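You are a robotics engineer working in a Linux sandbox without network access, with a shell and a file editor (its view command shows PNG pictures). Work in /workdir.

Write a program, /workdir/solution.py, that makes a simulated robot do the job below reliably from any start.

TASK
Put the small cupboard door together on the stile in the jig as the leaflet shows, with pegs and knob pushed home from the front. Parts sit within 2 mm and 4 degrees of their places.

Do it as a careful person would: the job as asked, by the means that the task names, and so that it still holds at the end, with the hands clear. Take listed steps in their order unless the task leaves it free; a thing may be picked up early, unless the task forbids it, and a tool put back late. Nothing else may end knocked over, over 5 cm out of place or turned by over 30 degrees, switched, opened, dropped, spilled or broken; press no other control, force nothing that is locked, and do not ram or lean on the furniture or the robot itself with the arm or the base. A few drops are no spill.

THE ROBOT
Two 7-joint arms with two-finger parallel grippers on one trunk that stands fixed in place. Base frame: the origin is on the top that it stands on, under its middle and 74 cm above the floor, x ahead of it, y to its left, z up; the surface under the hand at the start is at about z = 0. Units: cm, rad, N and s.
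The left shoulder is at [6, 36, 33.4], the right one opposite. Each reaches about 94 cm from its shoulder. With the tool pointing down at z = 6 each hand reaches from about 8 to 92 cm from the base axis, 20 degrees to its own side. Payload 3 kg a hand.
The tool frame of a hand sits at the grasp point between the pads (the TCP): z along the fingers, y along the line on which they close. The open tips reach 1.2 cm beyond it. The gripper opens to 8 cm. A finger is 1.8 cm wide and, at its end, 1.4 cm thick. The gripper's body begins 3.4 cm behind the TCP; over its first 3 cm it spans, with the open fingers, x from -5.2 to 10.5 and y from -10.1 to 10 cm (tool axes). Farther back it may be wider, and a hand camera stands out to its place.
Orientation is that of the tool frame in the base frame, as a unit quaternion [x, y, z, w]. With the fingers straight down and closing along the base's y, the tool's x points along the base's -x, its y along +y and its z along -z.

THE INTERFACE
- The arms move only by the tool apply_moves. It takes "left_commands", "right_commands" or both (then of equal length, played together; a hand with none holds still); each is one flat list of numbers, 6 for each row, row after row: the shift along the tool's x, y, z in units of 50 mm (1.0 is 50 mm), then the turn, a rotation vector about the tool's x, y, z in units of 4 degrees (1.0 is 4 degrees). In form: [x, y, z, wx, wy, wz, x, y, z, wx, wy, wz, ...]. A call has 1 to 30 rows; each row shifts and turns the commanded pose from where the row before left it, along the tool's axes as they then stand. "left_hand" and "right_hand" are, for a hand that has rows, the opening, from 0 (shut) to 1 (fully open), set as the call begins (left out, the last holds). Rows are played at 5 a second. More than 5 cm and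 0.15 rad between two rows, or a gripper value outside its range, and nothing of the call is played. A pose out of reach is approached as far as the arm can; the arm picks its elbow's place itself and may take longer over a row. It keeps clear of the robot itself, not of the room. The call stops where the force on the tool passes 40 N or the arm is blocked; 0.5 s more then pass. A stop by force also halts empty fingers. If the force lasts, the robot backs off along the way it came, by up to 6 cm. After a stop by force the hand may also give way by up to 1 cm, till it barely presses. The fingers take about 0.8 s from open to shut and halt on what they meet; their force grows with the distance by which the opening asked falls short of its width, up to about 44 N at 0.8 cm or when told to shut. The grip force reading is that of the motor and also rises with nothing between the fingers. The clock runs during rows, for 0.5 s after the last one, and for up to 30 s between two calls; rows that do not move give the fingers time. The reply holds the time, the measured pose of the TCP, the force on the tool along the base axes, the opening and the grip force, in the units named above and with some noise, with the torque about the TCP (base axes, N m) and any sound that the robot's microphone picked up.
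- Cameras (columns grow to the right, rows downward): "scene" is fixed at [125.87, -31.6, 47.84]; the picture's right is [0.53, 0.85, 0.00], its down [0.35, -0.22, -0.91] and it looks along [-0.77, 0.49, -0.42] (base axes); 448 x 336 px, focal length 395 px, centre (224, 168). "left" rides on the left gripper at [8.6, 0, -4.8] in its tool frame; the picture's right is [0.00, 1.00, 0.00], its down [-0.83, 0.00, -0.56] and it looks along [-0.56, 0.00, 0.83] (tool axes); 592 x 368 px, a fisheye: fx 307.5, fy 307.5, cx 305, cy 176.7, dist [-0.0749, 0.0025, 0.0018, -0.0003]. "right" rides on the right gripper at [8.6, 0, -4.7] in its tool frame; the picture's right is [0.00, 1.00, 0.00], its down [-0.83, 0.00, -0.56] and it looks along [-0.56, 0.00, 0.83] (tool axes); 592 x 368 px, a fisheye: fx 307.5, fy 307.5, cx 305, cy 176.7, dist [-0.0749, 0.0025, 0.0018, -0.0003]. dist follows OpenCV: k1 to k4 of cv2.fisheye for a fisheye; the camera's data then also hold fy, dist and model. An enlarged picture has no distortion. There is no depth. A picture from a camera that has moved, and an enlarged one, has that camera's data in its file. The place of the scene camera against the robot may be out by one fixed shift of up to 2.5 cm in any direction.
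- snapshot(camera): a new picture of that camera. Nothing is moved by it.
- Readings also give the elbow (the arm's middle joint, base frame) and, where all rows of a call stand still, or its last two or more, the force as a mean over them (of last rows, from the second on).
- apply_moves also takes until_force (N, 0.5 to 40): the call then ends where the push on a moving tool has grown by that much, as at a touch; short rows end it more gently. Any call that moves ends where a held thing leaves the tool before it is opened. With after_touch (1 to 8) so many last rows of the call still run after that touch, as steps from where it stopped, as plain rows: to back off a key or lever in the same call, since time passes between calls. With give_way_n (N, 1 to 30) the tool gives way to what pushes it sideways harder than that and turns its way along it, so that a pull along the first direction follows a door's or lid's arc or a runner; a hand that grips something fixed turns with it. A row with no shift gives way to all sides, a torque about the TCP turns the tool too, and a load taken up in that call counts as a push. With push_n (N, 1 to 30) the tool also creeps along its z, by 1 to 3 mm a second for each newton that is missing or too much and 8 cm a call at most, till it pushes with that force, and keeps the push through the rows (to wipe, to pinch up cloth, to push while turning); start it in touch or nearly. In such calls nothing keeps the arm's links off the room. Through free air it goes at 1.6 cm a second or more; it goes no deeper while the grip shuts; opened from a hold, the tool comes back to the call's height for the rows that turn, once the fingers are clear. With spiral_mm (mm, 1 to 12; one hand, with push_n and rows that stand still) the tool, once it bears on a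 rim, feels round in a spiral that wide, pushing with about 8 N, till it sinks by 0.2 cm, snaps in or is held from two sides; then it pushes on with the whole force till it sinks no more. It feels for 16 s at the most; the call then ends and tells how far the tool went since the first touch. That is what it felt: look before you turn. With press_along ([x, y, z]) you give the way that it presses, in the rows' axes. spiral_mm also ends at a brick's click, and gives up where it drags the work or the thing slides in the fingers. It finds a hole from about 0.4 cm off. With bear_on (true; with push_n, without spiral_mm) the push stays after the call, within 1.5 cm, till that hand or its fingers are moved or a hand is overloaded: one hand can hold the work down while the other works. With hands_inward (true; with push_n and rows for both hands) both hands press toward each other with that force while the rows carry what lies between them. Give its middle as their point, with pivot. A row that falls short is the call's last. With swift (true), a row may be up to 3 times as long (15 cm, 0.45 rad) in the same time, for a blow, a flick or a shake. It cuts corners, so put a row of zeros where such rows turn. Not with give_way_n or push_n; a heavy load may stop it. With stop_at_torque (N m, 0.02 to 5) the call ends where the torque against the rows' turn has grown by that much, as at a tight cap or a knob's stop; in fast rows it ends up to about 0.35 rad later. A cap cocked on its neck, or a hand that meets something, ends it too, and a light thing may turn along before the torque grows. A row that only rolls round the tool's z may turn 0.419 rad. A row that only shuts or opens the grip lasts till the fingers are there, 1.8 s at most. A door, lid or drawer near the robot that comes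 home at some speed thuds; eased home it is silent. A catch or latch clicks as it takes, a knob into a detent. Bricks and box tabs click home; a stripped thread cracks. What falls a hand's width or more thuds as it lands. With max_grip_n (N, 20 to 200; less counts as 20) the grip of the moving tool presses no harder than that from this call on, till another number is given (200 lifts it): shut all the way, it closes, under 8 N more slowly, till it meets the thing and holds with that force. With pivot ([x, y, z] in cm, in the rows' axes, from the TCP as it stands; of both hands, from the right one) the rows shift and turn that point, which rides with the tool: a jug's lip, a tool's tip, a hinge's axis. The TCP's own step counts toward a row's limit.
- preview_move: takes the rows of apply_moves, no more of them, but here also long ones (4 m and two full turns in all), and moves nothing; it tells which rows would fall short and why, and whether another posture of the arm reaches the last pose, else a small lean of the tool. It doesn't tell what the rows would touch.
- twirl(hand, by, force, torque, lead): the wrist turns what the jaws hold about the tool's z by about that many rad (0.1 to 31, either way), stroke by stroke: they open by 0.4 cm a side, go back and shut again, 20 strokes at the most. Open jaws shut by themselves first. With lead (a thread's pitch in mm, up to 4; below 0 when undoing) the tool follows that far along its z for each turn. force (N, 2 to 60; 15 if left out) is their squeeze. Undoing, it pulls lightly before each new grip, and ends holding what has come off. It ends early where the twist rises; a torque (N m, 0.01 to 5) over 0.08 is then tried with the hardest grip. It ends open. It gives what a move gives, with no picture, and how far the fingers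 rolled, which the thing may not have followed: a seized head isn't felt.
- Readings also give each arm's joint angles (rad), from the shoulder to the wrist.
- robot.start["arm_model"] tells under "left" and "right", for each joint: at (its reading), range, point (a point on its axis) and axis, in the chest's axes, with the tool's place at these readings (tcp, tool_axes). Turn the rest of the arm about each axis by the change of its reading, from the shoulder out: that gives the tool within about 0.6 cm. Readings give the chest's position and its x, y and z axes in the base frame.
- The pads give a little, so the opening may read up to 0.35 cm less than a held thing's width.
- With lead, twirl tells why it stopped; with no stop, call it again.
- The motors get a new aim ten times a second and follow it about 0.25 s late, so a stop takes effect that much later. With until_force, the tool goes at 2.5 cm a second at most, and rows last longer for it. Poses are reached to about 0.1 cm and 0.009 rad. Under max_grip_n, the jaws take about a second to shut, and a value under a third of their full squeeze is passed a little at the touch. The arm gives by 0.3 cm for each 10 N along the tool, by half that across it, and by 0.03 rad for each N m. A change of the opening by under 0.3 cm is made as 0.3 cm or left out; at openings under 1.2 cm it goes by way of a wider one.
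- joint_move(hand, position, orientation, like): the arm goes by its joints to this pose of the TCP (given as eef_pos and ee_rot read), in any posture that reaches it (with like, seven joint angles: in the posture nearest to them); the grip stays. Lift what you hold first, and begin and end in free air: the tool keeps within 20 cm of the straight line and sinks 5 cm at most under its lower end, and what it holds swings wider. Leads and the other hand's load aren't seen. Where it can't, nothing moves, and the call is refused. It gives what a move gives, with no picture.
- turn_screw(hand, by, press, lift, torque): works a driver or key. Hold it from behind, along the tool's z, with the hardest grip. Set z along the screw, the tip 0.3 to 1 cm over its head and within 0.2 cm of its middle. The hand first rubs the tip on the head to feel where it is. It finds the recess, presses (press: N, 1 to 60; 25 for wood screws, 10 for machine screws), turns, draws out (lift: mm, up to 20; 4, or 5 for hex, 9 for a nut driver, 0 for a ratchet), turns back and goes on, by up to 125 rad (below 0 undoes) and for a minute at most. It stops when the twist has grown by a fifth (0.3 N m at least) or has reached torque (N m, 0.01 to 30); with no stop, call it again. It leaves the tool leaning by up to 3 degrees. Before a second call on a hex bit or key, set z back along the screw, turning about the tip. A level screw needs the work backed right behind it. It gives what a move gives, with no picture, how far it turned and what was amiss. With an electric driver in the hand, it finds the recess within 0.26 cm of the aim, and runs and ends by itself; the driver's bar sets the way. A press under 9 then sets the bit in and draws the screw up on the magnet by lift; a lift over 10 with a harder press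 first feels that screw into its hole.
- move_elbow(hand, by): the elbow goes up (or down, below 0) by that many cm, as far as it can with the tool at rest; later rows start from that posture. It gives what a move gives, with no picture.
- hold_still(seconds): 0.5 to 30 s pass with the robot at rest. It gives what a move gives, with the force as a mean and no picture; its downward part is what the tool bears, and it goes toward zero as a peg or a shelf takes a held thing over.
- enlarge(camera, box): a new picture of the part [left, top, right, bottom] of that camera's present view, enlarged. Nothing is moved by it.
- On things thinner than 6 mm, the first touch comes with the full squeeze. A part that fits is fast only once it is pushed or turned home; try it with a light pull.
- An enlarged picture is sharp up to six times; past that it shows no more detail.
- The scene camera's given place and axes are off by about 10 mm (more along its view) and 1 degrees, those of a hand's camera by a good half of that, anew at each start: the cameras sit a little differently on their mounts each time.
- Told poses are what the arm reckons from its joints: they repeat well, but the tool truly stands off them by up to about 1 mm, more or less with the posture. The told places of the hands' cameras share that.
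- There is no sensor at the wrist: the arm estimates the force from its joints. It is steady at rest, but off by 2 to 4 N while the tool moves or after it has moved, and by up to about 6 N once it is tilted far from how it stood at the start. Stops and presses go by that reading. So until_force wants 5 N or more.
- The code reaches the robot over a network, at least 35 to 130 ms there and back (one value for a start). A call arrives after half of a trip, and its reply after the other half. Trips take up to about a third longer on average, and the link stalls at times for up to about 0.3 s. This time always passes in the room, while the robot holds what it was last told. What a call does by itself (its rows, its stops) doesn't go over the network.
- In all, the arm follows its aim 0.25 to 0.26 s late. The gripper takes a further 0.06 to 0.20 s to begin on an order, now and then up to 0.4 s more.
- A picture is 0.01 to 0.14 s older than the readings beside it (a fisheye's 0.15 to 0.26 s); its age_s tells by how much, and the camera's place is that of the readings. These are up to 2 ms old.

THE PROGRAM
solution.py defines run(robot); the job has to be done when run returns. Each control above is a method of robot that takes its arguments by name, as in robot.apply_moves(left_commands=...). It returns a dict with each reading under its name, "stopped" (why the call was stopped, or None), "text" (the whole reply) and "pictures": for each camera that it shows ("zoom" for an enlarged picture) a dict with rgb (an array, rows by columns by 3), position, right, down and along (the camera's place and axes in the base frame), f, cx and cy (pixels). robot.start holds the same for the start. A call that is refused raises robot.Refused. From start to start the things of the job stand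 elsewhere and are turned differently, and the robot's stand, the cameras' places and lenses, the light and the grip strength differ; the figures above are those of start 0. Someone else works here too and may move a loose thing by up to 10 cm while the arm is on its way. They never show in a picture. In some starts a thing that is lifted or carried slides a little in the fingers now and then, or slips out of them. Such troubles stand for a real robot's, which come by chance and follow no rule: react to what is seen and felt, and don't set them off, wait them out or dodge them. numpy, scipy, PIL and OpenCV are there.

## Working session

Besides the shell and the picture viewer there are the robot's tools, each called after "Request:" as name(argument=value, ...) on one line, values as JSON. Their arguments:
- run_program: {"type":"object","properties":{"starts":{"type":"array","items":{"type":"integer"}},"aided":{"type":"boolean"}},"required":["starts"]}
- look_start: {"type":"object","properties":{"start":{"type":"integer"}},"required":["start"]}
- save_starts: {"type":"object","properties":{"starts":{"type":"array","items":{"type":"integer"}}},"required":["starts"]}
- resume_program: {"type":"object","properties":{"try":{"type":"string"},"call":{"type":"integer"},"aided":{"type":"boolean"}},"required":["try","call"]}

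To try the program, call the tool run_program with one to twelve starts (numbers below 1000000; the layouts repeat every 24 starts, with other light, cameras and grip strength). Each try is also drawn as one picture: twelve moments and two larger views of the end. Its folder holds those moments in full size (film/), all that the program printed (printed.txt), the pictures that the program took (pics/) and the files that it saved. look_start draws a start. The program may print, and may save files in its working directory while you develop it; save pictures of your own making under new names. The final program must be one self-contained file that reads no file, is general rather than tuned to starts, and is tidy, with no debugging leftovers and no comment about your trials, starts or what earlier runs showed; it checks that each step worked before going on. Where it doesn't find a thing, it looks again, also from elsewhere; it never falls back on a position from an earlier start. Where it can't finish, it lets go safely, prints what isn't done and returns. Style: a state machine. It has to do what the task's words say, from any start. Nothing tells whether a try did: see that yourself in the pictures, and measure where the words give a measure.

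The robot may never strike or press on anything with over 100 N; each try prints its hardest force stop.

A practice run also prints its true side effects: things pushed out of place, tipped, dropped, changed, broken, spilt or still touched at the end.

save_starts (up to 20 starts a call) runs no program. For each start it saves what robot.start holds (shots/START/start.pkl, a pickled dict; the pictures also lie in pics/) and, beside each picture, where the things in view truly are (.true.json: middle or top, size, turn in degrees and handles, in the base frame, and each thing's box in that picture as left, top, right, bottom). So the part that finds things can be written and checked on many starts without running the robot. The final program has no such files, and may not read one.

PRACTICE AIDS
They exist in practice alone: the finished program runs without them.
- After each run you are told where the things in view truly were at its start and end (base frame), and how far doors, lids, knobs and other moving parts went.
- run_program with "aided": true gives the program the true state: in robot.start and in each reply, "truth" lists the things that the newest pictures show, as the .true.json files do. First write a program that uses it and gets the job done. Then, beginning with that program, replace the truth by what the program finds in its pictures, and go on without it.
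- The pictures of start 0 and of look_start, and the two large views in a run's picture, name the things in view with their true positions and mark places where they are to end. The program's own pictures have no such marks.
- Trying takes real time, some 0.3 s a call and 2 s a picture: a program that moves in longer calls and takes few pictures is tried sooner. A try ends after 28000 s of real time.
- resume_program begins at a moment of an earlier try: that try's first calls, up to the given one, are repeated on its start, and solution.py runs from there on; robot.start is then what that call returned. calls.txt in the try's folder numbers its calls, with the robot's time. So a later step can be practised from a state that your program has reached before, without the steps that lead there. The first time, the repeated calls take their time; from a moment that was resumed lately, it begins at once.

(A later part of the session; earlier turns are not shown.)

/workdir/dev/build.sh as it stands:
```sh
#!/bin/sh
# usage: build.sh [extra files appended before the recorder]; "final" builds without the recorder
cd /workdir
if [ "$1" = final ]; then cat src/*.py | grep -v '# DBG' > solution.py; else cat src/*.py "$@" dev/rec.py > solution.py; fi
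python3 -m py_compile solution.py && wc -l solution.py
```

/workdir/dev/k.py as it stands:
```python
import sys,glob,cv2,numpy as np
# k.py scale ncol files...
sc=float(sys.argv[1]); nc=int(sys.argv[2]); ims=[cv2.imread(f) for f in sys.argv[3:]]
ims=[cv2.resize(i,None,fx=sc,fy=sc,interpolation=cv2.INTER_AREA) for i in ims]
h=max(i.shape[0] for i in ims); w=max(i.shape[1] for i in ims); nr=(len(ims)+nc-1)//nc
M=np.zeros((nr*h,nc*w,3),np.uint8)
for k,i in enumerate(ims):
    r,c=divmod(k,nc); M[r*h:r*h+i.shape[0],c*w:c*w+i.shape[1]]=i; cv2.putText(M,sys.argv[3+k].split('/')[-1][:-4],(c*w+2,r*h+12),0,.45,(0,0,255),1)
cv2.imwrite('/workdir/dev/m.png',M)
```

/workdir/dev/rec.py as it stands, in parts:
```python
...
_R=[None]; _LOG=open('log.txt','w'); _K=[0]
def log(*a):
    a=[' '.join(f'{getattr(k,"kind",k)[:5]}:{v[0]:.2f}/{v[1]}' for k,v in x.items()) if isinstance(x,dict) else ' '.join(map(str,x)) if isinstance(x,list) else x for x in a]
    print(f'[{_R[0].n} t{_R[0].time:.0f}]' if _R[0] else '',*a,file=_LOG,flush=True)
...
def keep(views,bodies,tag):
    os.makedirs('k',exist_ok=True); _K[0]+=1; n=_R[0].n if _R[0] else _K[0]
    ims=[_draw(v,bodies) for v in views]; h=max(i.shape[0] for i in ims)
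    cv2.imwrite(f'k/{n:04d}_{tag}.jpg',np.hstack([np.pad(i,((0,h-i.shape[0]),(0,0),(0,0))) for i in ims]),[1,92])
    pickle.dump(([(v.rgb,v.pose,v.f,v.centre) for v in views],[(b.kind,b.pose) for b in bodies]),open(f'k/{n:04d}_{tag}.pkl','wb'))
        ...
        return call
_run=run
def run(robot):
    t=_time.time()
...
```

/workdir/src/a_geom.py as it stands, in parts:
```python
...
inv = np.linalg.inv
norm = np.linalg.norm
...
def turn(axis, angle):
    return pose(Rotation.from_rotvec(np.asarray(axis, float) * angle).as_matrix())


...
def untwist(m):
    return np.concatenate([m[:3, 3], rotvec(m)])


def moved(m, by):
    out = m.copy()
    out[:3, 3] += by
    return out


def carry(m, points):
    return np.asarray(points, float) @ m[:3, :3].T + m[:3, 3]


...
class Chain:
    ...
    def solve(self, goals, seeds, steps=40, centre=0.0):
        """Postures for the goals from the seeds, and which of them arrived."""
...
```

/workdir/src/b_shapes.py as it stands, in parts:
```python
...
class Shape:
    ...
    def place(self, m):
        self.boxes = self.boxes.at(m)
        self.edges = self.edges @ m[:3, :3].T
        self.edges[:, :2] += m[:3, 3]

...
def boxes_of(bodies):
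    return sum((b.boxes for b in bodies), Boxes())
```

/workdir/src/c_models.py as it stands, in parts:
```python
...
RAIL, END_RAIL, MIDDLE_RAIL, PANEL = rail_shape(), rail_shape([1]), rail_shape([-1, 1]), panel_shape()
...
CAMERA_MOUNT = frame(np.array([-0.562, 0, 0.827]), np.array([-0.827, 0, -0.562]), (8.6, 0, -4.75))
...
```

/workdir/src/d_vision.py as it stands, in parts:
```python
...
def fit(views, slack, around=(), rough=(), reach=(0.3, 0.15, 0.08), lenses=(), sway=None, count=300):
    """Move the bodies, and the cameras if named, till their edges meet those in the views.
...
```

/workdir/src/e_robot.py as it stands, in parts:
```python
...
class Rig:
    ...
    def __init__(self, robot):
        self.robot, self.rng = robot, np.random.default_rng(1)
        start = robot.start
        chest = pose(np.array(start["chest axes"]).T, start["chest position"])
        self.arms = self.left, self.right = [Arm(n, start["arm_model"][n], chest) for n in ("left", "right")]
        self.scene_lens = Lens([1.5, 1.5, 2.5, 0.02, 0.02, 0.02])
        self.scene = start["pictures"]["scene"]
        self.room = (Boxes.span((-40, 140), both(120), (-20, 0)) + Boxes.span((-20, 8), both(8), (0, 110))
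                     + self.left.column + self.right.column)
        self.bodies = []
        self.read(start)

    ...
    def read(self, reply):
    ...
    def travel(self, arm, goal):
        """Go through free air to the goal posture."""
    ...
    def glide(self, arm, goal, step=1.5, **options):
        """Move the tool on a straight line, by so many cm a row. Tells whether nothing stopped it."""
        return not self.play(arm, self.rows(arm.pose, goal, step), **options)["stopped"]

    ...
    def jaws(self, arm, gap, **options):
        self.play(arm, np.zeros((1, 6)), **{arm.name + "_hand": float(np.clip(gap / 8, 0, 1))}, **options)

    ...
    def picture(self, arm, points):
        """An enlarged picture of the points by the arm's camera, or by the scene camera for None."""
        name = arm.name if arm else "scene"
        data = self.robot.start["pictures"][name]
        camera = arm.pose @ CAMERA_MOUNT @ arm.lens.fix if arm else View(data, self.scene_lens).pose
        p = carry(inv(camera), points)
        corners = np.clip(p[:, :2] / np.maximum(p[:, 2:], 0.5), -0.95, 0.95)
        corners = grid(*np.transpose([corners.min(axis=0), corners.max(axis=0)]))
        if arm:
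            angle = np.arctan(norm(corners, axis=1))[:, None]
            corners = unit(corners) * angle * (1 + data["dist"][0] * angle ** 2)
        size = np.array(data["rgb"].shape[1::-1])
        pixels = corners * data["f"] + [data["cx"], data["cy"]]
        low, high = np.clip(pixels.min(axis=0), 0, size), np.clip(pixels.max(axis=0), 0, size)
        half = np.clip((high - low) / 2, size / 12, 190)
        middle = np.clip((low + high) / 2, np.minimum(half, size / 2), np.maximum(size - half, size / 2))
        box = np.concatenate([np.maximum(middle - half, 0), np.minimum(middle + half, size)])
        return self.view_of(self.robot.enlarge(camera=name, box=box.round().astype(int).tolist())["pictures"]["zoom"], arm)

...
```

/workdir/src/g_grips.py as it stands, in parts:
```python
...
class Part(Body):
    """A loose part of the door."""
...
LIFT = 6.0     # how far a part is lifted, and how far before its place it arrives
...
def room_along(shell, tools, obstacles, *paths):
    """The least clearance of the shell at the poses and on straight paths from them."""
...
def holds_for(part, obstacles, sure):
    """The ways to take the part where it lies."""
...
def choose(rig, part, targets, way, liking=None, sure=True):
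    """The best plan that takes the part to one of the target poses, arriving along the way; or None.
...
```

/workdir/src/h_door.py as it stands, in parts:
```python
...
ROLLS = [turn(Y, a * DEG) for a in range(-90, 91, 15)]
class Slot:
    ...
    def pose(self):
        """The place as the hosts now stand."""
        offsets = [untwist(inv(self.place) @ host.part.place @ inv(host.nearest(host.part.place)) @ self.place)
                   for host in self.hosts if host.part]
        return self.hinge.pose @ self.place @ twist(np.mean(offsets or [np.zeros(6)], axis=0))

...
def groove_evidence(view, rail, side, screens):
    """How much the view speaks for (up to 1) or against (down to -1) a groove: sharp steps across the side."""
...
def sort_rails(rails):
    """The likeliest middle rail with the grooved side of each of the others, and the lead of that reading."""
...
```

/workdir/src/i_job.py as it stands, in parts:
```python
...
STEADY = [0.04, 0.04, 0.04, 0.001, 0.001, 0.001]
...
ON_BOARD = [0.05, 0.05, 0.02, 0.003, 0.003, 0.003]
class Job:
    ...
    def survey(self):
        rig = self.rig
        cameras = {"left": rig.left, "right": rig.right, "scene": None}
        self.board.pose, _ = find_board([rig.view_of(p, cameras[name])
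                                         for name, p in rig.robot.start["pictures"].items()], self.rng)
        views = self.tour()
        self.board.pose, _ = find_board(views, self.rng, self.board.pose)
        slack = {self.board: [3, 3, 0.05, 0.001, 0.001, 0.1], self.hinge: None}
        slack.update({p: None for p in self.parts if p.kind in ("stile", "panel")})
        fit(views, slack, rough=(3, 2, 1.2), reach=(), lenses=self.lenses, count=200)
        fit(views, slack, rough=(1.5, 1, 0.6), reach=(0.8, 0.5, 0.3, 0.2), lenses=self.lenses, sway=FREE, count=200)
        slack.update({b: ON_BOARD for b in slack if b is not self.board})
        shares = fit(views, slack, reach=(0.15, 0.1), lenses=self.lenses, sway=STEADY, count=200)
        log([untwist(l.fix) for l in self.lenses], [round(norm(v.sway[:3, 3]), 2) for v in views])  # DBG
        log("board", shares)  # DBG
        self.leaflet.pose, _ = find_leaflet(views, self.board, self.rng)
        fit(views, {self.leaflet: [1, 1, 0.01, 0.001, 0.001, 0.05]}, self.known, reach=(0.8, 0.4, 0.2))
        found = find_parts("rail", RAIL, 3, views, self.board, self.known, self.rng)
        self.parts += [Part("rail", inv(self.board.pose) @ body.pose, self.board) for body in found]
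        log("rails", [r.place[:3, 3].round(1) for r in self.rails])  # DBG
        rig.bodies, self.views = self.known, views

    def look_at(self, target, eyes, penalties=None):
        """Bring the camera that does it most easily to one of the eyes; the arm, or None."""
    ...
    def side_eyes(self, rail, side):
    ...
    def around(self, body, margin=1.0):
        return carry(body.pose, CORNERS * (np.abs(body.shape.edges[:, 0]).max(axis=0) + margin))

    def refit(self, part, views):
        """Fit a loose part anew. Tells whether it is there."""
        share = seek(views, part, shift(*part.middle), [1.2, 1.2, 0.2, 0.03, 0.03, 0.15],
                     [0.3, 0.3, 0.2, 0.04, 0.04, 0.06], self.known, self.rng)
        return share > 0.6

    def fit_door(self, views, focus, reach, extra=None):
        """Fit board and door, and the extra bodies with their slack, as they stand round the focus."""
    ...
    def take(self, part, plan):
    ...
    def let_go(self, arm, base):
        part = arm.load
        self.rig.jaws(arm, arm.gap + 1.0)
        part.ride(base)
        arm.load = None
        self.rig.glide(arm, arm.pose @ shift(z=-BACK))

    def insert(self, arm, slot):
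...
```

View /workdir/dev/m.png

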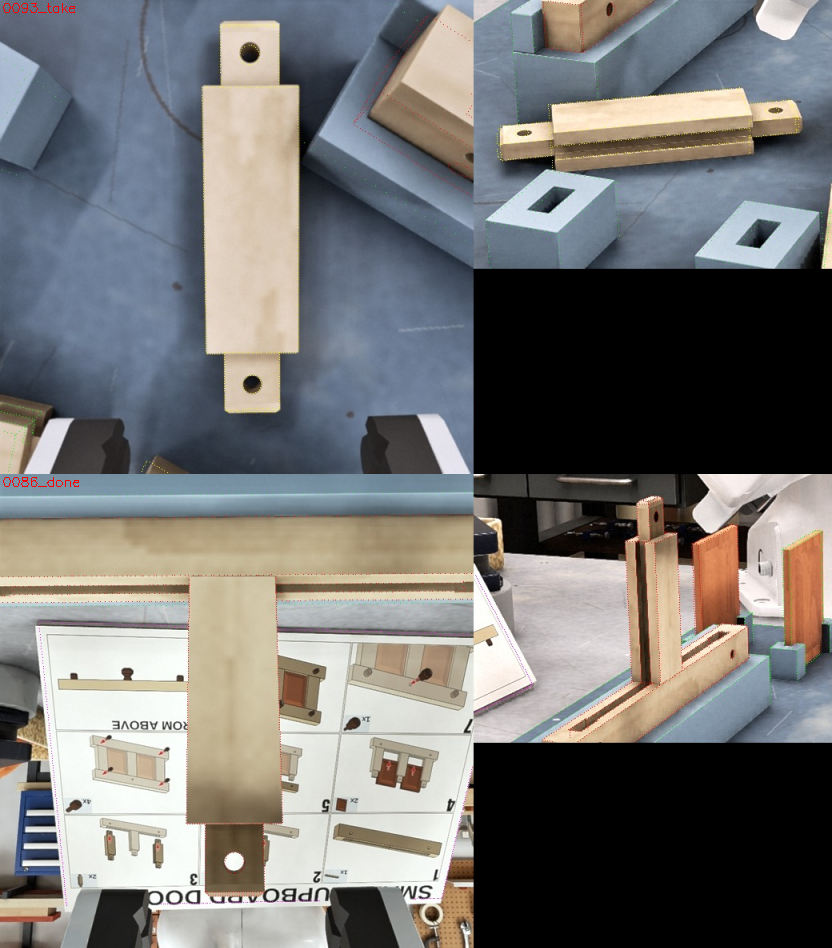

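```bash
cd /workdir; python3 - <<'E'
import json
seen=set()
for c in ['scene','right','left']:
    for t in json.load(open(f'shots/19/pics/000_{c}.true.json'))['things']:
        if t['name'] not in seen: seen.add(t['name']); print({k:v for k,v in t.items() if k!='box'})
E
cat dev/pfit.py; cat dev/t18.py; cat dev/lib.py | head -80
```

```text
{'name': 'knob stile', 'centre': [54.8, 8.1, 3.0], 'size': [26.0, 2.0, 3.2], 'yaw': 135.0, 'tilt': 180, 'foot_top_z': [1.4, 4.6]}
{'name': 'end rail', 'centre': [63.8, -12.0, 2.4], 'size': [3.2, 2.0, 13.8], 'yaw': -52.0, 'tilt': 90, 'foot_top_z': [1.4, 3.4]}
{'name': 'middle rail', 'centre': [76.9, -14.6, 2.4], 'size': [3.2, 2.0, 13.8], 'yaw': -16.0, 'tilt': 90, 'foot_top_z': [1.4, 3.4]}
{'name': 'cherry door panel', 'centre': [26.5, 15.2, 6.5], 'size': [7.9, 1.3, 10.1], 'yaw': 135.0, 'tilt': 0, 'foot_top_z': [1.4, 11.5]}
{'name': 'walnut peg', 'centre': [41.8, 21.3, 3.2], 'size': [1.3, 1.3, 3.1], 'yaw': 135.0, 'tilt': 90, 'foot_top_z': [2.6, 3.9]}
{'name': 'walnut door knob', 'centre': [32.7, 21.4, 3.2], 'size': [2.2, 2.2, 4.3], 'yaw': 135.0, 'tilt': 90, 'foot_top_z': [2.1, 4.3]}
{'name': 'hinge stile', 'centre': [43.5, -3.2, 6.0], 'size': [26.0, 2.0, 3.2], 'yaw': 135.0, 'tilt': 0, 'foot_top_z': [4.4, 7.6]}
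{'name': 'door board', 'centre': [47.0, 0.4, 3.6], 'size': [70.0, 34.0, 7.2], 'yaw': 135.0, 'tilt': 0, 'foot_top_z': [0.0, 7.2]}
def kviews(files,kind,near=None):
    """(view, pose of the body of that kind nearest the view's axis, other bodies' boxes)"""
    SH={'board':BOARD,'hinge stile':HINGE_STILE,'stile':KNOB_STILE,'rail':RAIL,'panel':PANEL,'peg':PEG,'knob':KNOB,'leaflet':LEAFLET}; out=[]
    for f in files:
        V,B=pickle.load(open(f,'rb'))
        for rgb,m,fo,c in V:
            v=View(dict(rgb=rgb,f=fo,cx=c[0]+.5,cy=c[1]+.5,position=m[:3,3],right=m[:3,0],down=m[:3,1],along=m[:3,2]),Lens([1]*6))
            bodies=[Body(k,SH[k],p) for k,p in B]; C=[b for b in bodies if b.kind in kind]
            mid=np.array(rgb.shape[1::-1])/2
            b=min(C,key=lambda b:norm(v.project(b.middle)[0]-mid)+1e3*(carry(inv(v.pose),b.middle)[2]<1))
            v.file=f; out.append((v,b.pose,boxes_of([o for o in bodies if o is not b])))
    return out
def pfit(data,make,P,reach=(.25,.15,.08,.05,.04),fixed=(),prior=0.3,posesd=(.2,.02),show=None):
    keys=[k for k in P if k not in fixed]; P0=dict(P); poses=[d[1].copy() for d in data]; nk=len(keys)
    for span in reach:
        shape=make(P); alts=[make({**P,k:P[k]+1e-3}) for k in keys]; J=[];A=[];St=[];W=[];Vi=[]
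        for i,(v,_,scr) in enumerate(data):
            b=Body('x',shape,poses[i]); pts,n=v.outline(b,scr+b.boxes,700)
            if len(pts)<4: continue
            E=shape.edges; d=E[:,1]-E[:,0]; s=np.clip(((pts[:,None]-E[None,:,0])*d).sum(2)/(d*d).sum(1),0,1)
            w=norm(pts[:,None]-E[None,:,0]-s[...,None]*d,axis=2).argmin(1); s=s[np.arange(len(w)),w][:,None]
            px,_=v.project(carry(b.pose,pts)); width=max(3,span*v.f/np.median(norm(carry(b.pose,pts)-v.eye,axis=1))); off,st=v.edges_near(px,n,width)
            Jk=np.zeros((len(pts),nk+6*len(data)))
            for j,a in enumerate(alts): Jk[:,j]=((v.project(carry(b.pose,a.edges[w,0]*(1-s)+a.edges[w,1]*s))[0]-px)*n).sum(1)/1e-3
            for j in range(6): Jk[:,nk+6*i+j]=((v.project(carry(b.pose@twist(np.eye(6)[j]*1e-4),pts))[0]-px)*n).sum(1)/1e-4
            J.append(Jk);A.append(off);St.append(st);W.append(np.full(len(pts),width));Vi.append(np.full(len(pts),i))
        J,A,St,W,Vi=map(np.concatenate,(J,A,St,W,Vi)); x=np.zeros(J.shape[1]); pr=1/np.r_[[prior]*nk,np.tile(np.repeat(posesd,3),len(data))]**2
        for share in(.6,.4,.3,.2,.2):
            m=A-(J@x)[:,None]; sc=np.maximum(.9,share*W)[:,None]
            bel=np.clip(St/.12,0,1)*(St>FAINT)/(1+(m/sc)**2)**2; k=bel.argmax(1); mm=m[np.arange(len(k)),k]; w=bel.max(1)/np.maximum(1,.5*sc[:,0])**2
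            H=J.T@(w[:,None]*J)+np.diag(pr); x+=np.linalg.solve(H,J.T@(w*mm)-pr*(x+np.r_[[P[k]-P0[k] for k in keys],np.zeros(6*len(data))]))
        P={**P,**{k:P[k]+d for k,d in zip(keys,x)}}; poses=[m@twist(x[nk+6*i:nk+6*i+6]) for i,m in enumerate(poses)]
    sd=np.sqrt(np.diag(inv(H)))
    print(' '.join(f'{k}={P[k]:.3f}({s:.3f})' for k,s in zip(keys,sd))); print('inl',[round(float(np.mean(np.abs(mm[Vi==i])<1.3)),2) for i in set(Vi)])
    if show: sheet([draw(data[i][0],[Body('x',make(P),poses[i])]) for i in show],2)
    return P
exec(open('/workdir/dev/lib.py').read()); exec(open('/workdir/dev/pfit.py').read())
def rail(P):
    s=Shape(); s.block(both(P['w']),both(P['t']),both(P['l']),tone=1)
    for end in(-1,1):
        s.boxes+=Boxes.span(both(P['tw']),both(P['tt']),(4.4*end,P['c0']*end))
        s.loft([oblong(both(P['tw']),both(P['tt']),P['l']*end),oblong(both(P['tw']),both(P['tt']),P['c0']*end),oblong(both(P['tw']-P['cw']),both(P['tt']-P['ct']),P['tip']*end)],ends=(False,True),tone=1)
        for face in(-1,1): s.hole((0,P['tt']*face,P['h']*end),face*Y,P['r'])
    return s
F=sorted(glob.glob('runs/013_start19/k/*side.pkl')+glob.glob('runs/01[23]_start19/k/*take.pkl')+glob.glob('runs/012_start19/k/*measure.pkl')+glob.glob('runs/013_start23/k/*measure.pkl')+glob.glob('runs/013_start23/k/*take.pkl'))
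D=kviews(F,['rail'])
P=pfit(D,rail,dict(w=1.6,t=1,l=4.5,tw=1,tt=.4,c0=6.72,tip=6.87,cw=.13,ct=.13,h=5.7,r=.34),fixed=['l'])
def stile(P):
    s=Shape(); s.block(both(P['L']),both(P['t']),(-.8,1.6),tone=1); a,b,g=P['mu'],P['mv'],P['g']
    side=[(-10-a,b),(-10+a,b),(-10+a,g),(-a,g),(-a,b)]; side+=[(-x,y) for x,y in side[::-1]]
    s.mark([(x,y,1.6) for x,y in side]+[(x,-y,1.6) for x,y in side[::-1]],Z)
    for x,face in itertools.product((-10,10),(-1,1)): s.hole((x,face*P['t'],P['hz']),face*Y,P['r'])
    s.boxes=Boxes.span(both(13),(-1,-.44),(-.8,1.6))+Boxes.span(both(13),(1,.44),(-.8,1.6))+Boxes.span(both(13),both(1),(-.8,.9))
    for x,face,e in itertools.product(JOINTS,(-1,1),(-1,1)): s.edge((x+e*a,face*g,1.6),(x+e*a,face*g,1.0),-face*Y,-face*Y)
    return s
D=kviews([f for f in F if 'measure' in f],['hinge stile'])
P=pfit(D,stile,dict(L=13,t=1,mu=1.03,mv=.425,g=.33,hz=.4,r=.33),posesd=(.15,.005),show=[0,1,6,7])
import pickle,glob,time,sys
exec(''.join(open(f).read() for f in sorted(glob.glob('/workdir/src/*.py'))))
def log(*a): print(*a)
def keep(*a): pass
np.set_printoptions(precision=3,suppress=True,linewidth=150)
def draw(v,bodies,sc=1,extra=()):
    im=cv2.resize(v.rgb[...,::-1].copy(),None,fx=sc,fy=sc,interpolation=cv2.INTER_CUBIC if sc>=1 else cv2.INTER_AREA)
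    scr=boxes_of(list(bodies)+list(extra))
    for k,b in enumerate(bodies):
        pts,n=v.outline(b,scr,900)
        if len(pts):
            px,_=v.project(carry(b.pose,pts))
            for p in (px+0.5)*sc: cv2.circle(im,(int(p[0]),int(p[1])),0,[(0,255,0),(0,0,255),(255,0,255),(0,255,255)][k%4],-1)
    return im
def sheet(ims,nc,out='/workdir/dev/m.png'):
    h=max(i.shape[0] for i in ims); w=max(i.shape[1] for i in ims); nr=(len(ims)+nc-1)//nc
    M=np.zeros((nr*h,nc*w,3),np.uint8)
    for k,i in enumerate(ims):
        r,c=divmod(k,nc); M[r*h:r*h+i.shape[0],c*w:c*w+i.shape[1]]=i
    cv2.imwrite(out,M)
def ortho(v,F,xr,yr,s,grid=1):
    A,Bq=np.meshgrid(np.arange(xr[0],xr[1],1/s)+.5/s,np.arange(yr[0],yr[1],1/s)+.5/s)
    px,ok=v.project(carry(F,np.dstack([A,Bq,0*A])))
    im=cv2.remap(v.rgb[...,::-1].copy(),px.astype('f4'),None,cv2.INTER_CUBIC)
    for g in np.arange(math.ceil(xr[0]/grid)*grid,xr[1],grid):
        x=int((g-xr[0])*s); im[::4,x]=(0,255,0); cv2.putText(im,f'{g:g}',(x,12),0,.4,(0,0,255),1)
    for g in np.arange(math.ceil(yr[0]/grid)*grid,yr[1],grid):
        y=int((g-yr[0])*s); im[y,::4]=(0,255,0); cv2.putText(im,f'{g:g}',(0,y),0,.4,(0,0,255),1)
    return im
def unpack(r):
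    if isinstance(r,str): return r
    r['pictures']={c:{**p,'rgb':cv2.imdecode(np.frombuffer(p['rgb'],np.uint8),1)} for c,p in r['pictures'].items()}; return r
def records(d):
    f=open(d+'/rec.pkl','rb')
    while True:
        try: n,kw,r=pickle.load(f)
        except EOFError: return
        yield n,kw,unpack(r)
class End(BaseException): pass
class Replay:
    class Refused(Exception): pass
    def __init__(s,d,upto=10**9):
        s.it=records(d); s.start=next(s.it)[2]; s.n=0; s.upto=upto; s.truth=s.start.get('truth'); s.time=0
    def __getattr__(s,name):
        def call(**kw):
            s.n+=1
            try: n,k,r=next(s.it)
            except StopIteration: raise End('end')
            if n!=name or s.n>s.upto: raise End(f'call {s.n}: recorded {n}, asked {name}')
            if isinstance(r,str): raise s.Refused(r)
            s.time=r.get('time',s.time)
            if r.get('truth'): s.truth=r['truth']
            return r
        return call
def true_things(start):
    import json
    T={}
    for c in ['scene','right','left']:
        for t in json.load(open(f'/workdir/shots/{start%24}/pics/000_{c}.true.json'))['things']: T[t['name'],tuple(t['centre'])]=t
    return list(T.values())
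def true_board(start):
    b=[t for t in true_things(start) if t['name']=='door board'][0]; return shift(*b['centre'][:2],0)@turn(Z,135*DEG)
def load_views(d):
    it=records(d); st=next(it)[2]
    class R: start=st
    rig=Rig(R); arms={"left": rig.left, "right": rig.right, "scene": None}
    v0=[rig.view_of(p, arms[n]) for n,p in st['pictures'].items()]; vs=[]; truth={}
    for n,kw,r in it:
        if isinstance(r,str): continue
        rig.read(r)
        for t in r.get('truth') or []: truth[t['name'],tuple(t['centre'])]=t
        if n=='enlarge': vs.append(rig.view_of(r['pictures']['zoom'],arms[kw['camera']])); vs[-1].cam=kw['camera']
    return rig,v0,vs,list(truth.values())
def calibrated(d):
    s=int(d.split('start')[1]); rig,v0,vs,truth=load_views(d)
    B,sc=find_board(v0,rig.rng); B,sc=find_board(vs,rig.rng,B)
    board=Body('board',BOARD,B); hinge=Body('hinge',HINGE_STILE,HINGE_AT,board)
    stile=Body('stile',KNOB_STILE,shift(0,-11,3)@turn(X,math.pi),board)
    panels=[Body('panel',PANEL,shift(x,y,6.45),board) for x,y in PANEL_RACKS]
    L=[rig.left.lens,rig.right.lens,rig.scene_lens]
```

```bash
cd /workdir; python3 - <<'E'
p='src/e_robot.py'; s=open(p).read()
s=s.replace('self.scene = start["pictures"]["scene"]','self.cameras = start["pictures"]')
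s=s.replace('data = self.robot.start["pictures"][name]','data = self.cameras[name]')
open(p,'w').write(s)
p='src/i_job.py'; s=open(p).read()
s=s.replace('rig.robot.start["pictures"].items()','rig.cameras.items()')
open(p,'w').write(s)
p='dev/rec.py'; s=open(p).read()
s=s.replace('_run=run\n','''def _named():
    G=globals(); N={k:v for k,v in G.items() if not k.startswith('_') and isinstance(v,(type,list,Shape))}
    for k,(sh,g) in Part.KINDS.items(): N['grips '+k]=g
    return N
def checkpoint(job):
    ids={id(v):k for k,v in _named().items()}; ids[id(job.rig.robot)]='robot'; ids[id(job.views)]='views'
    class P(pickle.Pickler):
        def persistent_id(s,o): return ids.get(id(o))
    os.makedirs('ck',exist_ok=True); P(open(f'ck/{_R[0].n:04d}.pkl','wb')).dump((_R[0].n,job))
def restored(robot,path='/workdir/dev/resume.pkl'):
    N={**_named(),'robot':robot,'views':[]}
    class U(pickle.Unpickler):
        def persistent_load(s,k): return N[k]
    n,job=U(open(path,'rb')).load()
    if _R[0]: _R[0].n=n
    job.rig.read(robot.start); return job
_run=run
''')
open(p,'w').write(s)
E
grep -n "self.scene\b" src/*.py
cat > dev/x_1.py <<'E'


def liking(places,targets,lead,way):
    tip=np.einsum('nab,nb->na',inv(places@CAMERA_MOUNT),np.c_[targets[:,:3,3]+lead*way,np.ones(len(places))])
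    return 3*np.maximum(np.arctan2(norm(tip[:,:2],axis=1),tip[:,2])-.4,0)+2*(places[:,2,0]>0.1)
def begin(robot):
    job=Job(robot); rig=job.rig
    job.survey()
    for rail in job.rails:
        for side in (-1,1):
            eyes,pen=job.side_eyes(rail,side)
            arm=job.look_at(rail.middle,eyes,pen) if len(eyes) else None
            if not arm: log('no view',len(eyes))
            if arm:
                v=rig.picture(arm,job.around(rail)); job.views.append(v); job.refit(rail,[v]); keep([v],job.known,'side')
                rail.grooves[int(side>0)]+=groove_evidence(v,rail,side,boxes_of([b for b in job.known if b is not rail]))
    for kind,eyes in (('panel',[(20,-14,14),(25,-14,14),(14,-12,16)]),('panel',[(8,0,16),(8,-4,18)]),('peg',[(10,-12,10),(10,-14,14)]),('knob',[(25,-6,16),(25,-9,16)])):
        part=[p for p in job.parts if p.kind==kind][0]
        arm=job.look_at(part.middle,carry(job.board.pose,eyes))
        if arm: keep([rig.picture(arm,job.around(part))],job.known,'close')
    slack={job.board:[.3,.3,.05,.001,.001,.01],job.hinge:ON_BOARD}; slack.update({p:[.2,.2,.2,.03,.03,.03] for p in job.parts if p.kind in('rail','stile','panel')})
    log(fit(job.views,slack,job.known,reach=(.4,.2,.1,.06),lenses=job.lenses,count=150,sway=STEADY))
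    middle,ends,lead=sort_rails(job.rails); log('lead',lead)
    for r,s in ends.items():
        if s==0: r.place=r.place@turn(Z,math.pi)
        r.shape=END_RAIL
    middle.shape=MIDDLE_RAIL; job.home=job.board.pose
    return job
def run(robot):
    job=restored(robot) if robot.start['time']>1 else begin(robot); rig=job.rig
    for step in job.steps:
        while any(not s.part for s in step):
            checkpoint(job); job.board.pose=job.home
            slots=[s for s in step if not s.part][:2]; slot=slots[0]
            parts=[p for p in job.parts if p.kind==slot.kind and not p.fitted and (slot.name!='middle rail' or p.shape is MIDDLE_RAIL)]
            def plan_for(part,slot):
                short=.5 if slot.turns is ROLLS else 0
                return choose(rig,part,[moved(slot.pose,-short*slot.way)@t for t in slot.turns],slot.way,(lambda a,b:liking(a,b,5,slot.way)) if slot.kind=='rail' else None)
            part=parts[0]
            if slot.name=='end rail' and len(parts)==2:
                C=[[getattr(plan_for(p,s),'cost',99) for s in slots] for p in parts]; log(C)
                part=parts[int(C[0][0]+C[1][1]>C[0][1]+C[1][0])]
            plan=plan_for(part,slot)
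            if not plan: log('no plan',slot.name); return
            arm=plan.arm
            F=inv(job.board.pose)@plan.target@plan.hold.tool; log('=====',slot.name,arm.name,round(plan.cost,1),'x',F[:3,0],'z',F[:3,2],'at',F[:3,3])
            before=part.place
            try: job.take(part,plan)
            except Trouble as e:
                log('trouble',e)
                if arm.gap>.3: raise
                arm.load=None; part.base,part.place=job.board,before; rig.jaws(arm,plan.hold.gap); rig.glide(arm,moved(arm.pose,3*Z)); continue
            q=plan.q_place
            if slot.kind=='panel':
                q=arm.chain.solve(moved(plan.target@plan.hold.tool,15*Z),q)[0][0]
            rig.travel(arm,q)
            left=job.insert(arm,slot); job.let_go(arm,job.hinge); part.fitted=True; slot.part=part
            views=[rig.picture(arm,job.around(part)),rig.picture(None,job.around(part))]; log(job.fit_door(views,part.pose,(.3,.15,.08))); keep(views,job.known,'done')
            if left>1.95: return
E
dev/build.sh dev/x_1.py
```

```text
1880 solution.py
```

Request:
run_program(starts=[19,23], aided=true)

```text
start 19: the program ran to its end; ended at 210 s after 137 calls; force stops 0; side effects: none; picture: runs/016_start19/film.png
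truly, at the start (base frame, cm): knob stile middle [54.8, 8.1, 3.0], turned 135.0 degrees; end rail middle [63.8, -12.0, 2.4], turned -52.0 degrees; middle rail middle [76.9, -14.6, 2.4], turned -16.0 degrees; end rail middle [62.1, -26.8, 2.4], turned 149.0 degrees; cherry door panel middle [26.5, 15.2, 6.5], turned 135.0 degrees; cherry door panel middle [21.2, 9.9, 6.5], turned 135.0 degrees; walnut peg middle [41.8, 21.3, 3.2], turned 135.0 degrees; walnut peg middle [38.6, 24.5, 3.2], turned 135.0 degrees; walnut peg middle [35.5, 27.7, 3.2], turned 135.0 degrees; walnut peg middle [32.3, 30.9, 3.2], turned 135.0 degrees; walnut door knob middle [32.7, 21.4, 3.2], turned 135.0 degrees; hinge stile middle [43.5, -3.2, 6.0], turned 135.0 degrees; door board middle [47.0, 0.4, 3.6], turned 135.0 degrees
truly, at the end (base frame, cm): knob stile middle [54.8, 8.1, 3.0], turned 135.0 degrees; end rail middle [63.8, -12.0, 2.4], turned -52.0 degrees; middle rail middle [43.5, -3.2, 12.1], turned -45.0 degrees; end rail middle [50.6, -10.3, 12.1], turned 135.0 degrees; cherry door panel middle [26.5, 15.2, 6.5], turned 135.0 degrees; cherry door panel middle [21.2, 9.9, 6.5], turned 135.0 degrees; walnut peg middle [41.8, 21.3, 3.2], turned 135.0 degrees; walnut peg middle [38.6, 24.5, 3.2], turned 135.0 degrees; walnut peg middle [35.5, 27.7, 3.2], turned 135.0 degrees; walnut peg middle [32.3, 30.9, 3.2], turned 135.0 degrees; walnut door knob middle [32.7, 21.4, 3.2], turned 135.0 degrees; hinge stile middle [43.5, -3.2, 6.0], turned 135.0 degrees; door board middle [47.0, 0.4, 3.6], turned 135.0 degrees; cupboard door leaflet middle [24.3, -23.4, 13.3], turned 131.0 degrees
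real 427 cpu 30

start 23: the program ran to its end; ended at 247 s after 166 calls; force stops 0; side effects: none; picture: runs/016_start23/film.png
truly, at the start (base frame, cm): knob stile middle [54.8, 15.2, 3.0], turned 135.0 degrees; end rail middle [71.4, 1.6, 2.4], turned -118.0 degrees; middle rail middle [64.9, -16.4, 2.4], turned -147.0 degrees; end rail middle [57.3, -2.6, 2.4], turned -14.0 degrees; cherry door panel middle [26.5, 22.3, 6.5], turned 135.0 degrees; cherry door panel middle [21.2, 17.0, 6.5], turned 135.0 degrees; walnut peg middle [41.8, 28.4, 3.2], turned 135.0 degrees; walnut peg middle [38.7, 31.6, 3.2], turned 135.0 degrees; walnut peg middle [35.5, 34.7, 3.2], turned 135.0 degrees; walnut peg middle [32.3, 37.9, 3.2], turned 135.0 degrees; walnut door knob middle [32.7, 28.5, 3.2], turned 135.0 degrees; hinge stile middle [43.5, 3.9, 6.0], turned 135.0 degrees; door board middle [47.0, 7.4, 3.6], turned 135.0 degrees
truly, at the end (base frame, cm): knob stile middle [54.8, 15.2, 3.0], turned 135.0 degrees; end rail middle [36.5, 11.0, 12.1], turned -46.0 degrees; middle rail middle [43.5, 3.9, 12.1], turned 135.0 degrees; end rail middle [50.6, -3.2, 12.1], turned 135.0 degrees; cherry door panel middle [26.5, 22.3, 6.5], turned 135.0 degrees; cherry door panel middle [21.2, 17.0, 6.5], turned 135.0 degrees; walnut peg middle [41.8, 28.4, 3.2], turned 135.0 degrees; walnut peg middle [38.6, 31.6, 3.2], turned 135.0 degrees; walnut peg middle [35.5, 34.8, 3.2], turned 135.0 degrees; walnut peg middle [32.3, 37.9, 3.2], turned 135.0 degrees; walnut door knob middle [32.7, 28.5, 3.2], turned 135.0 degrees; hinge stile middle [43.5, 3.9, 6.0], turned 135.0 degrees; door board middle [47.0, 7.4, 3.6], turned 135.0 degrees; cupboard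 door leaflet middle [24.6, -20.0, 13.3], turned 130.0 degrees
real 512 cpu 35
```

```bash
cd /workdir; for s in 19 23; do sed -n '/lead/,$p' runs/016_start$s/log.txt | grep -v "seek rail 0.[89][0-9]* \[" | cut -c1-200; echo; done; python3 dev/k.py 0.75 2 runs/016_start19/k/*close.jpg
```

```text
[73 t122] lead 2.0
[73 t122] ===== middle rail right 1.9 x [ 0.    -0.501 -0.866] z [ 0.001  0.866 -0.501] at [-0.009  4.292 12.132]
[84 t142] shut 3.16 3.2 [0.1 0.8 1.7]
[91 t154] measure rail:0.93/542 hinge:0.96/600 hand [-0.007  0.006  0.078 -0.004  0.005 -0.   ] board [-0.017  0.004 -0.006]
[97 t158] measure rail:0.91/540 hinge:0.94/600 hand [-0.01  -0.058  0.084 -0.01   0.011 -0.   ] board [-0.053 -0.08   0.03 ]
[102 t164] pushed 10 left 0.006 [-1.6 -2.   1.9] [ 0.003 -0.068 -0.004 -0.005 -0.005 -0.005]
[106 t167] board:0.95/241 hinge:0.95/600 rail:0.91/600
[106 t167] [np.float64(1.5870719575617074), np.float64(1.8707194621177283)] [np.float64(2.127646488920668), np.float64(3.7835409225263352)]
[106 t167] ===== end rail right 2.1 x [-0.    -0.499 -0.867] z [ 0.003  0.867 -0.499] at [-10.044   4.32   14.105]
[115 t185] shut 3.16 3.2 [0.9 0.8 0.5]
[122 t197] measure rail:0.94/511 hinge:0.96/560 hand [ 0.01   0.011  0.027 -0.004 -0.    -0.001] board [-0.046 -0.008  0.   ]
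[128 t201] measure rail:0.90/529 hinge:0.92/572 hand [ 0.012  0.039  0.037 -0.002  0.002 -0.003] board [ 0.     0.025 -0.024]
[133 t207] pushed 10 left 0.021 [-2.4 -0.7  1.1] [ 0.009 -0.003 -0.015  0.004  0.001  0.002]
[137 t210] board:0.94/250 hinge:0.93/600 rail:0.92/596 rail:0.92/600
[137 t210] no plan end rail

[67 t121] lead 1.0
[67 t121] ===== middle rail right 1.8 x [ 0.    -0.708 -0.706] z [ 0.     0.706 -0.708] at [-0.016  4.305 14.127]
[77 t137] shut 3.16 3.2 [-0.3 -0.8  0.1]
[84 t148] measure rail:0.94/568 hinge:0.97/600 hand [-0.043 -0.003 -0.051 -0.006  0.009 -0.006] board [-0.04  -0.181 -0.006]
[90 t153] measure rail:0.95/600 hinge:0.96/600 hand [-0.066  0.047 -0.033 -0.005  0.011 -0.005] board [-0.021  0.054 -0.009]
[95 t160] pushed 10 left 0.023 [-2.2  1.4  0.1] [ 0.025  0.057 -0.025  0.005  0.003  0.002]
[99 t163] board:0.92/272 hinge:0.97/600 rail:0.90/600
[99 t163] [np.float64(1.964072170373184), 99] [np.float64(3.925981803190857), np.float64(1.5214746446323415)]
[99 t163] ===== end rail left 2.0 x [-0.    -0.496 -0.868] z [ 0.001  0.868 -0.496] at [-10.012   4.244  14.12 ]
[106 t178] seek rail 0.71 0.73 0.73 0.73 [-0.143 -0.07  -0.039  0.001 -0.008 -0.001]
[110 t184] shut 3.16 3.2 [0.4 0.3 1.4]
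[117 t195] measure rail:0.92/531 hinge:0.94/595 hand [-0.083 -0.024  0.04  -0.007  0.02  -0.016] board [0.004 0.027 0.016]
[123 t199] measure rail:0.91/551 hinge:0.93/600 hand [-0.064 -0.033  0.053 -0.008  0.022 -0.015] board [ 0.01   0.025 -0.021]
[128 t206] pushed 10 left 0.01 [-1.5 -0.1 -0.5] [ 0.007  0.029 -0.012  0.002 -0.001 -0.001]
[132 t209] board:0.90/216 hinge:0.94/600 rail:0.92/553 rail:0.92/600
[132 t209] ===== end rail left 1.1 x [ 0.001 -0.253 -0.968] z [ 0.001  0.968 -0.253] at [ 9.923  4.198 14.145]
[138 t216] seek rail 0.48 0.74 0.74 0.74 [-0.126 -0.159  0.026 -0.001  0.003  0.   ]
[145 t225] shut 3.12 3.2 [-1.1  0.4  4. ]
[153 t234] measure rail:0.94/565 hinge:0.95/599 hand [-0.145 -0.019  0.197 -0.012  0.002 -0.009] board [ 0.011  0.08  -0.016]
[159 t239] measure rail:0.94/587 hinge:0.93/600 hand [-0.125 -0.051  0.19  -0.018 -0.    -0.009] board [-0.037 -0.015  0.066]
[162 t244] pushed 10 left -0.009 [-0.1  0.5 -0.8] [-0.001 -0.038  0.004  0.004 -0.002  0.001]
[166 t247] board:0.82/162 hinge:0.92/536 rail:0.91/328 rail:0.82/262 rail:0.89/600
[166 t247] no plan panel
```

View /workdir/dev/m.png

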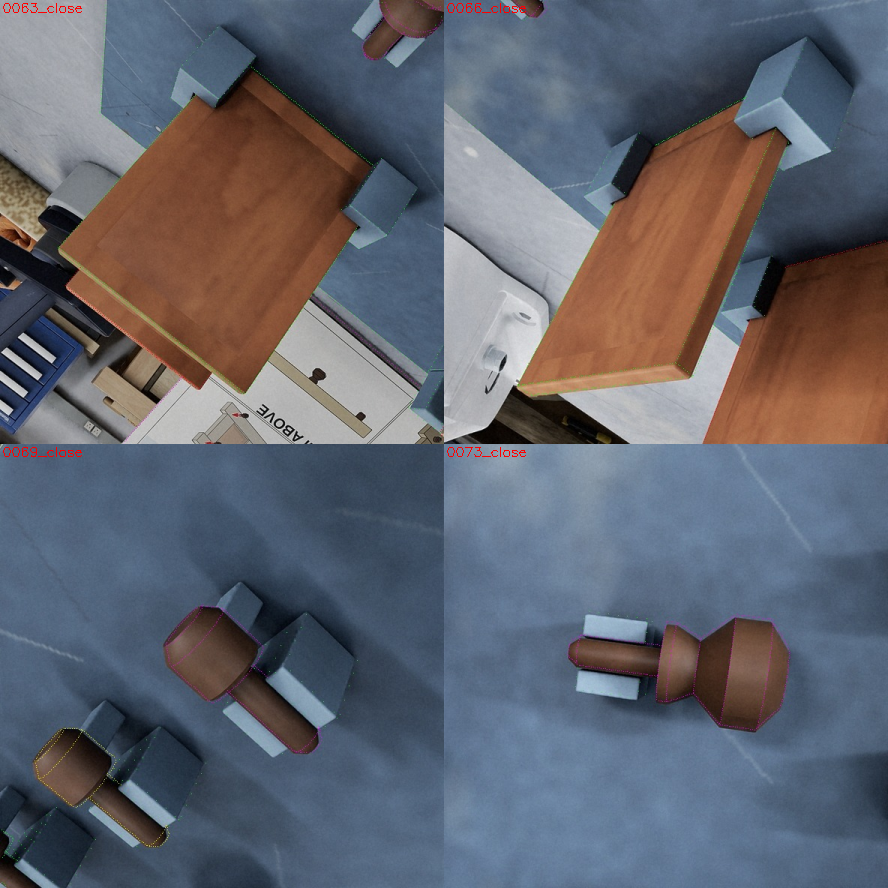

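```bash
cd /workdir; cat >> dev/lib.py <<'E'
def load_ck(path):
    G=globals(); N={k:v for k,v in G.items() if not k.startswith('_') and isinstance(v,(type,list,Shape))}
    for k,(sh,g) in Part.KINDS.items(): N['grips '+k]=g
    N.update(robot=None,views=[])
    class U(pickle.Unpickler):
        def persistent_load(s,k): return N[k]
    return U(open(path,'rb')).load()[1]
E
ls runs/016_start*/ck; cat > dev/t19.py <<'E'
exec(open('/workdir/dev/lib.py').read())
for f,kind in (('runs/016_start19/ck/0137.pkl','rail'),('runs/016_start23/ck/0166.pkl','panel')):
    job=load_ck(f); rig=job.rig; job.board.pose=job.home
    slot=[s for s in job.slots if not s.part][0]; part=[p for p in job.parts if p.kind==kind and not p.fitted][0]
    obstacles = rig.room + boxes_of([b for b in rig.bodies if b is not part])
    print(slot.name,untwist(inv(job.hinge.pose)@slot.pose),untwist(part.place),len(holds_for(part,obstacles,True)),room_along(part.shape.boxes, moved(part.pose, 0.5 * Z)[None], obstacles, LIFT * Z), slot.way)
    print(choose(rig,part,[slot.pose@t for t in slot.turns],slot.way) is not None)
E
OMP_NUM_THREADS=1 python3 dev/t19.py; python3 - <<'E'
import cv2,numpy as np,pickle
ims=[]
for n in ('0063','0066'):
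    V,B=pickle.load(open(f'/workdir/runs/016_start19/k/{n}_close.pkl','rb')); g=V[0][0][...,0].astype('f4')
    g=cv2.GaussianBlur(g,(0,0),1); ims.append(np.clip(128+9*(g-cv2.GaussianBlur(g,(0,0),8)),0,255).astype('u1'))
a=cv2.cvtColor(np.hstack(ims),cv2.COLOR_GRAY2BGR); b=cv2.imread('/workdir/runs/016_start23/k/0138_take.jpg'); b=np.pad(b,((0,0),(0,a.shape[1]-b.shape[1]),(0,0)))
cv2.imwrite('/workdir/dev/m.png',np.vstack([a,b[:420]]))
E
```

```text
runs/016_start19/ck:
0073.pkl
0106.pkl
0137.pkl

runs/016_start23/ck:
0067.pkl
0099.pkl
0132.pkl
0166.pkl
end rail [10.     0.     6.1   -0.    -0.     3.142] [-20.609  -3.108   2.424   0.129   2.154   2.155] 17 [0.149] [ 0.     0.001 -1.   ]
False
panel [-5.029  0.018  6.107 -0.003 -0.004  0.004] [24.944  3.983  6.472 -0.007  0.007  0.01 ] 0 [-0.981] [-0.007  0.    -1.   ]
False
```

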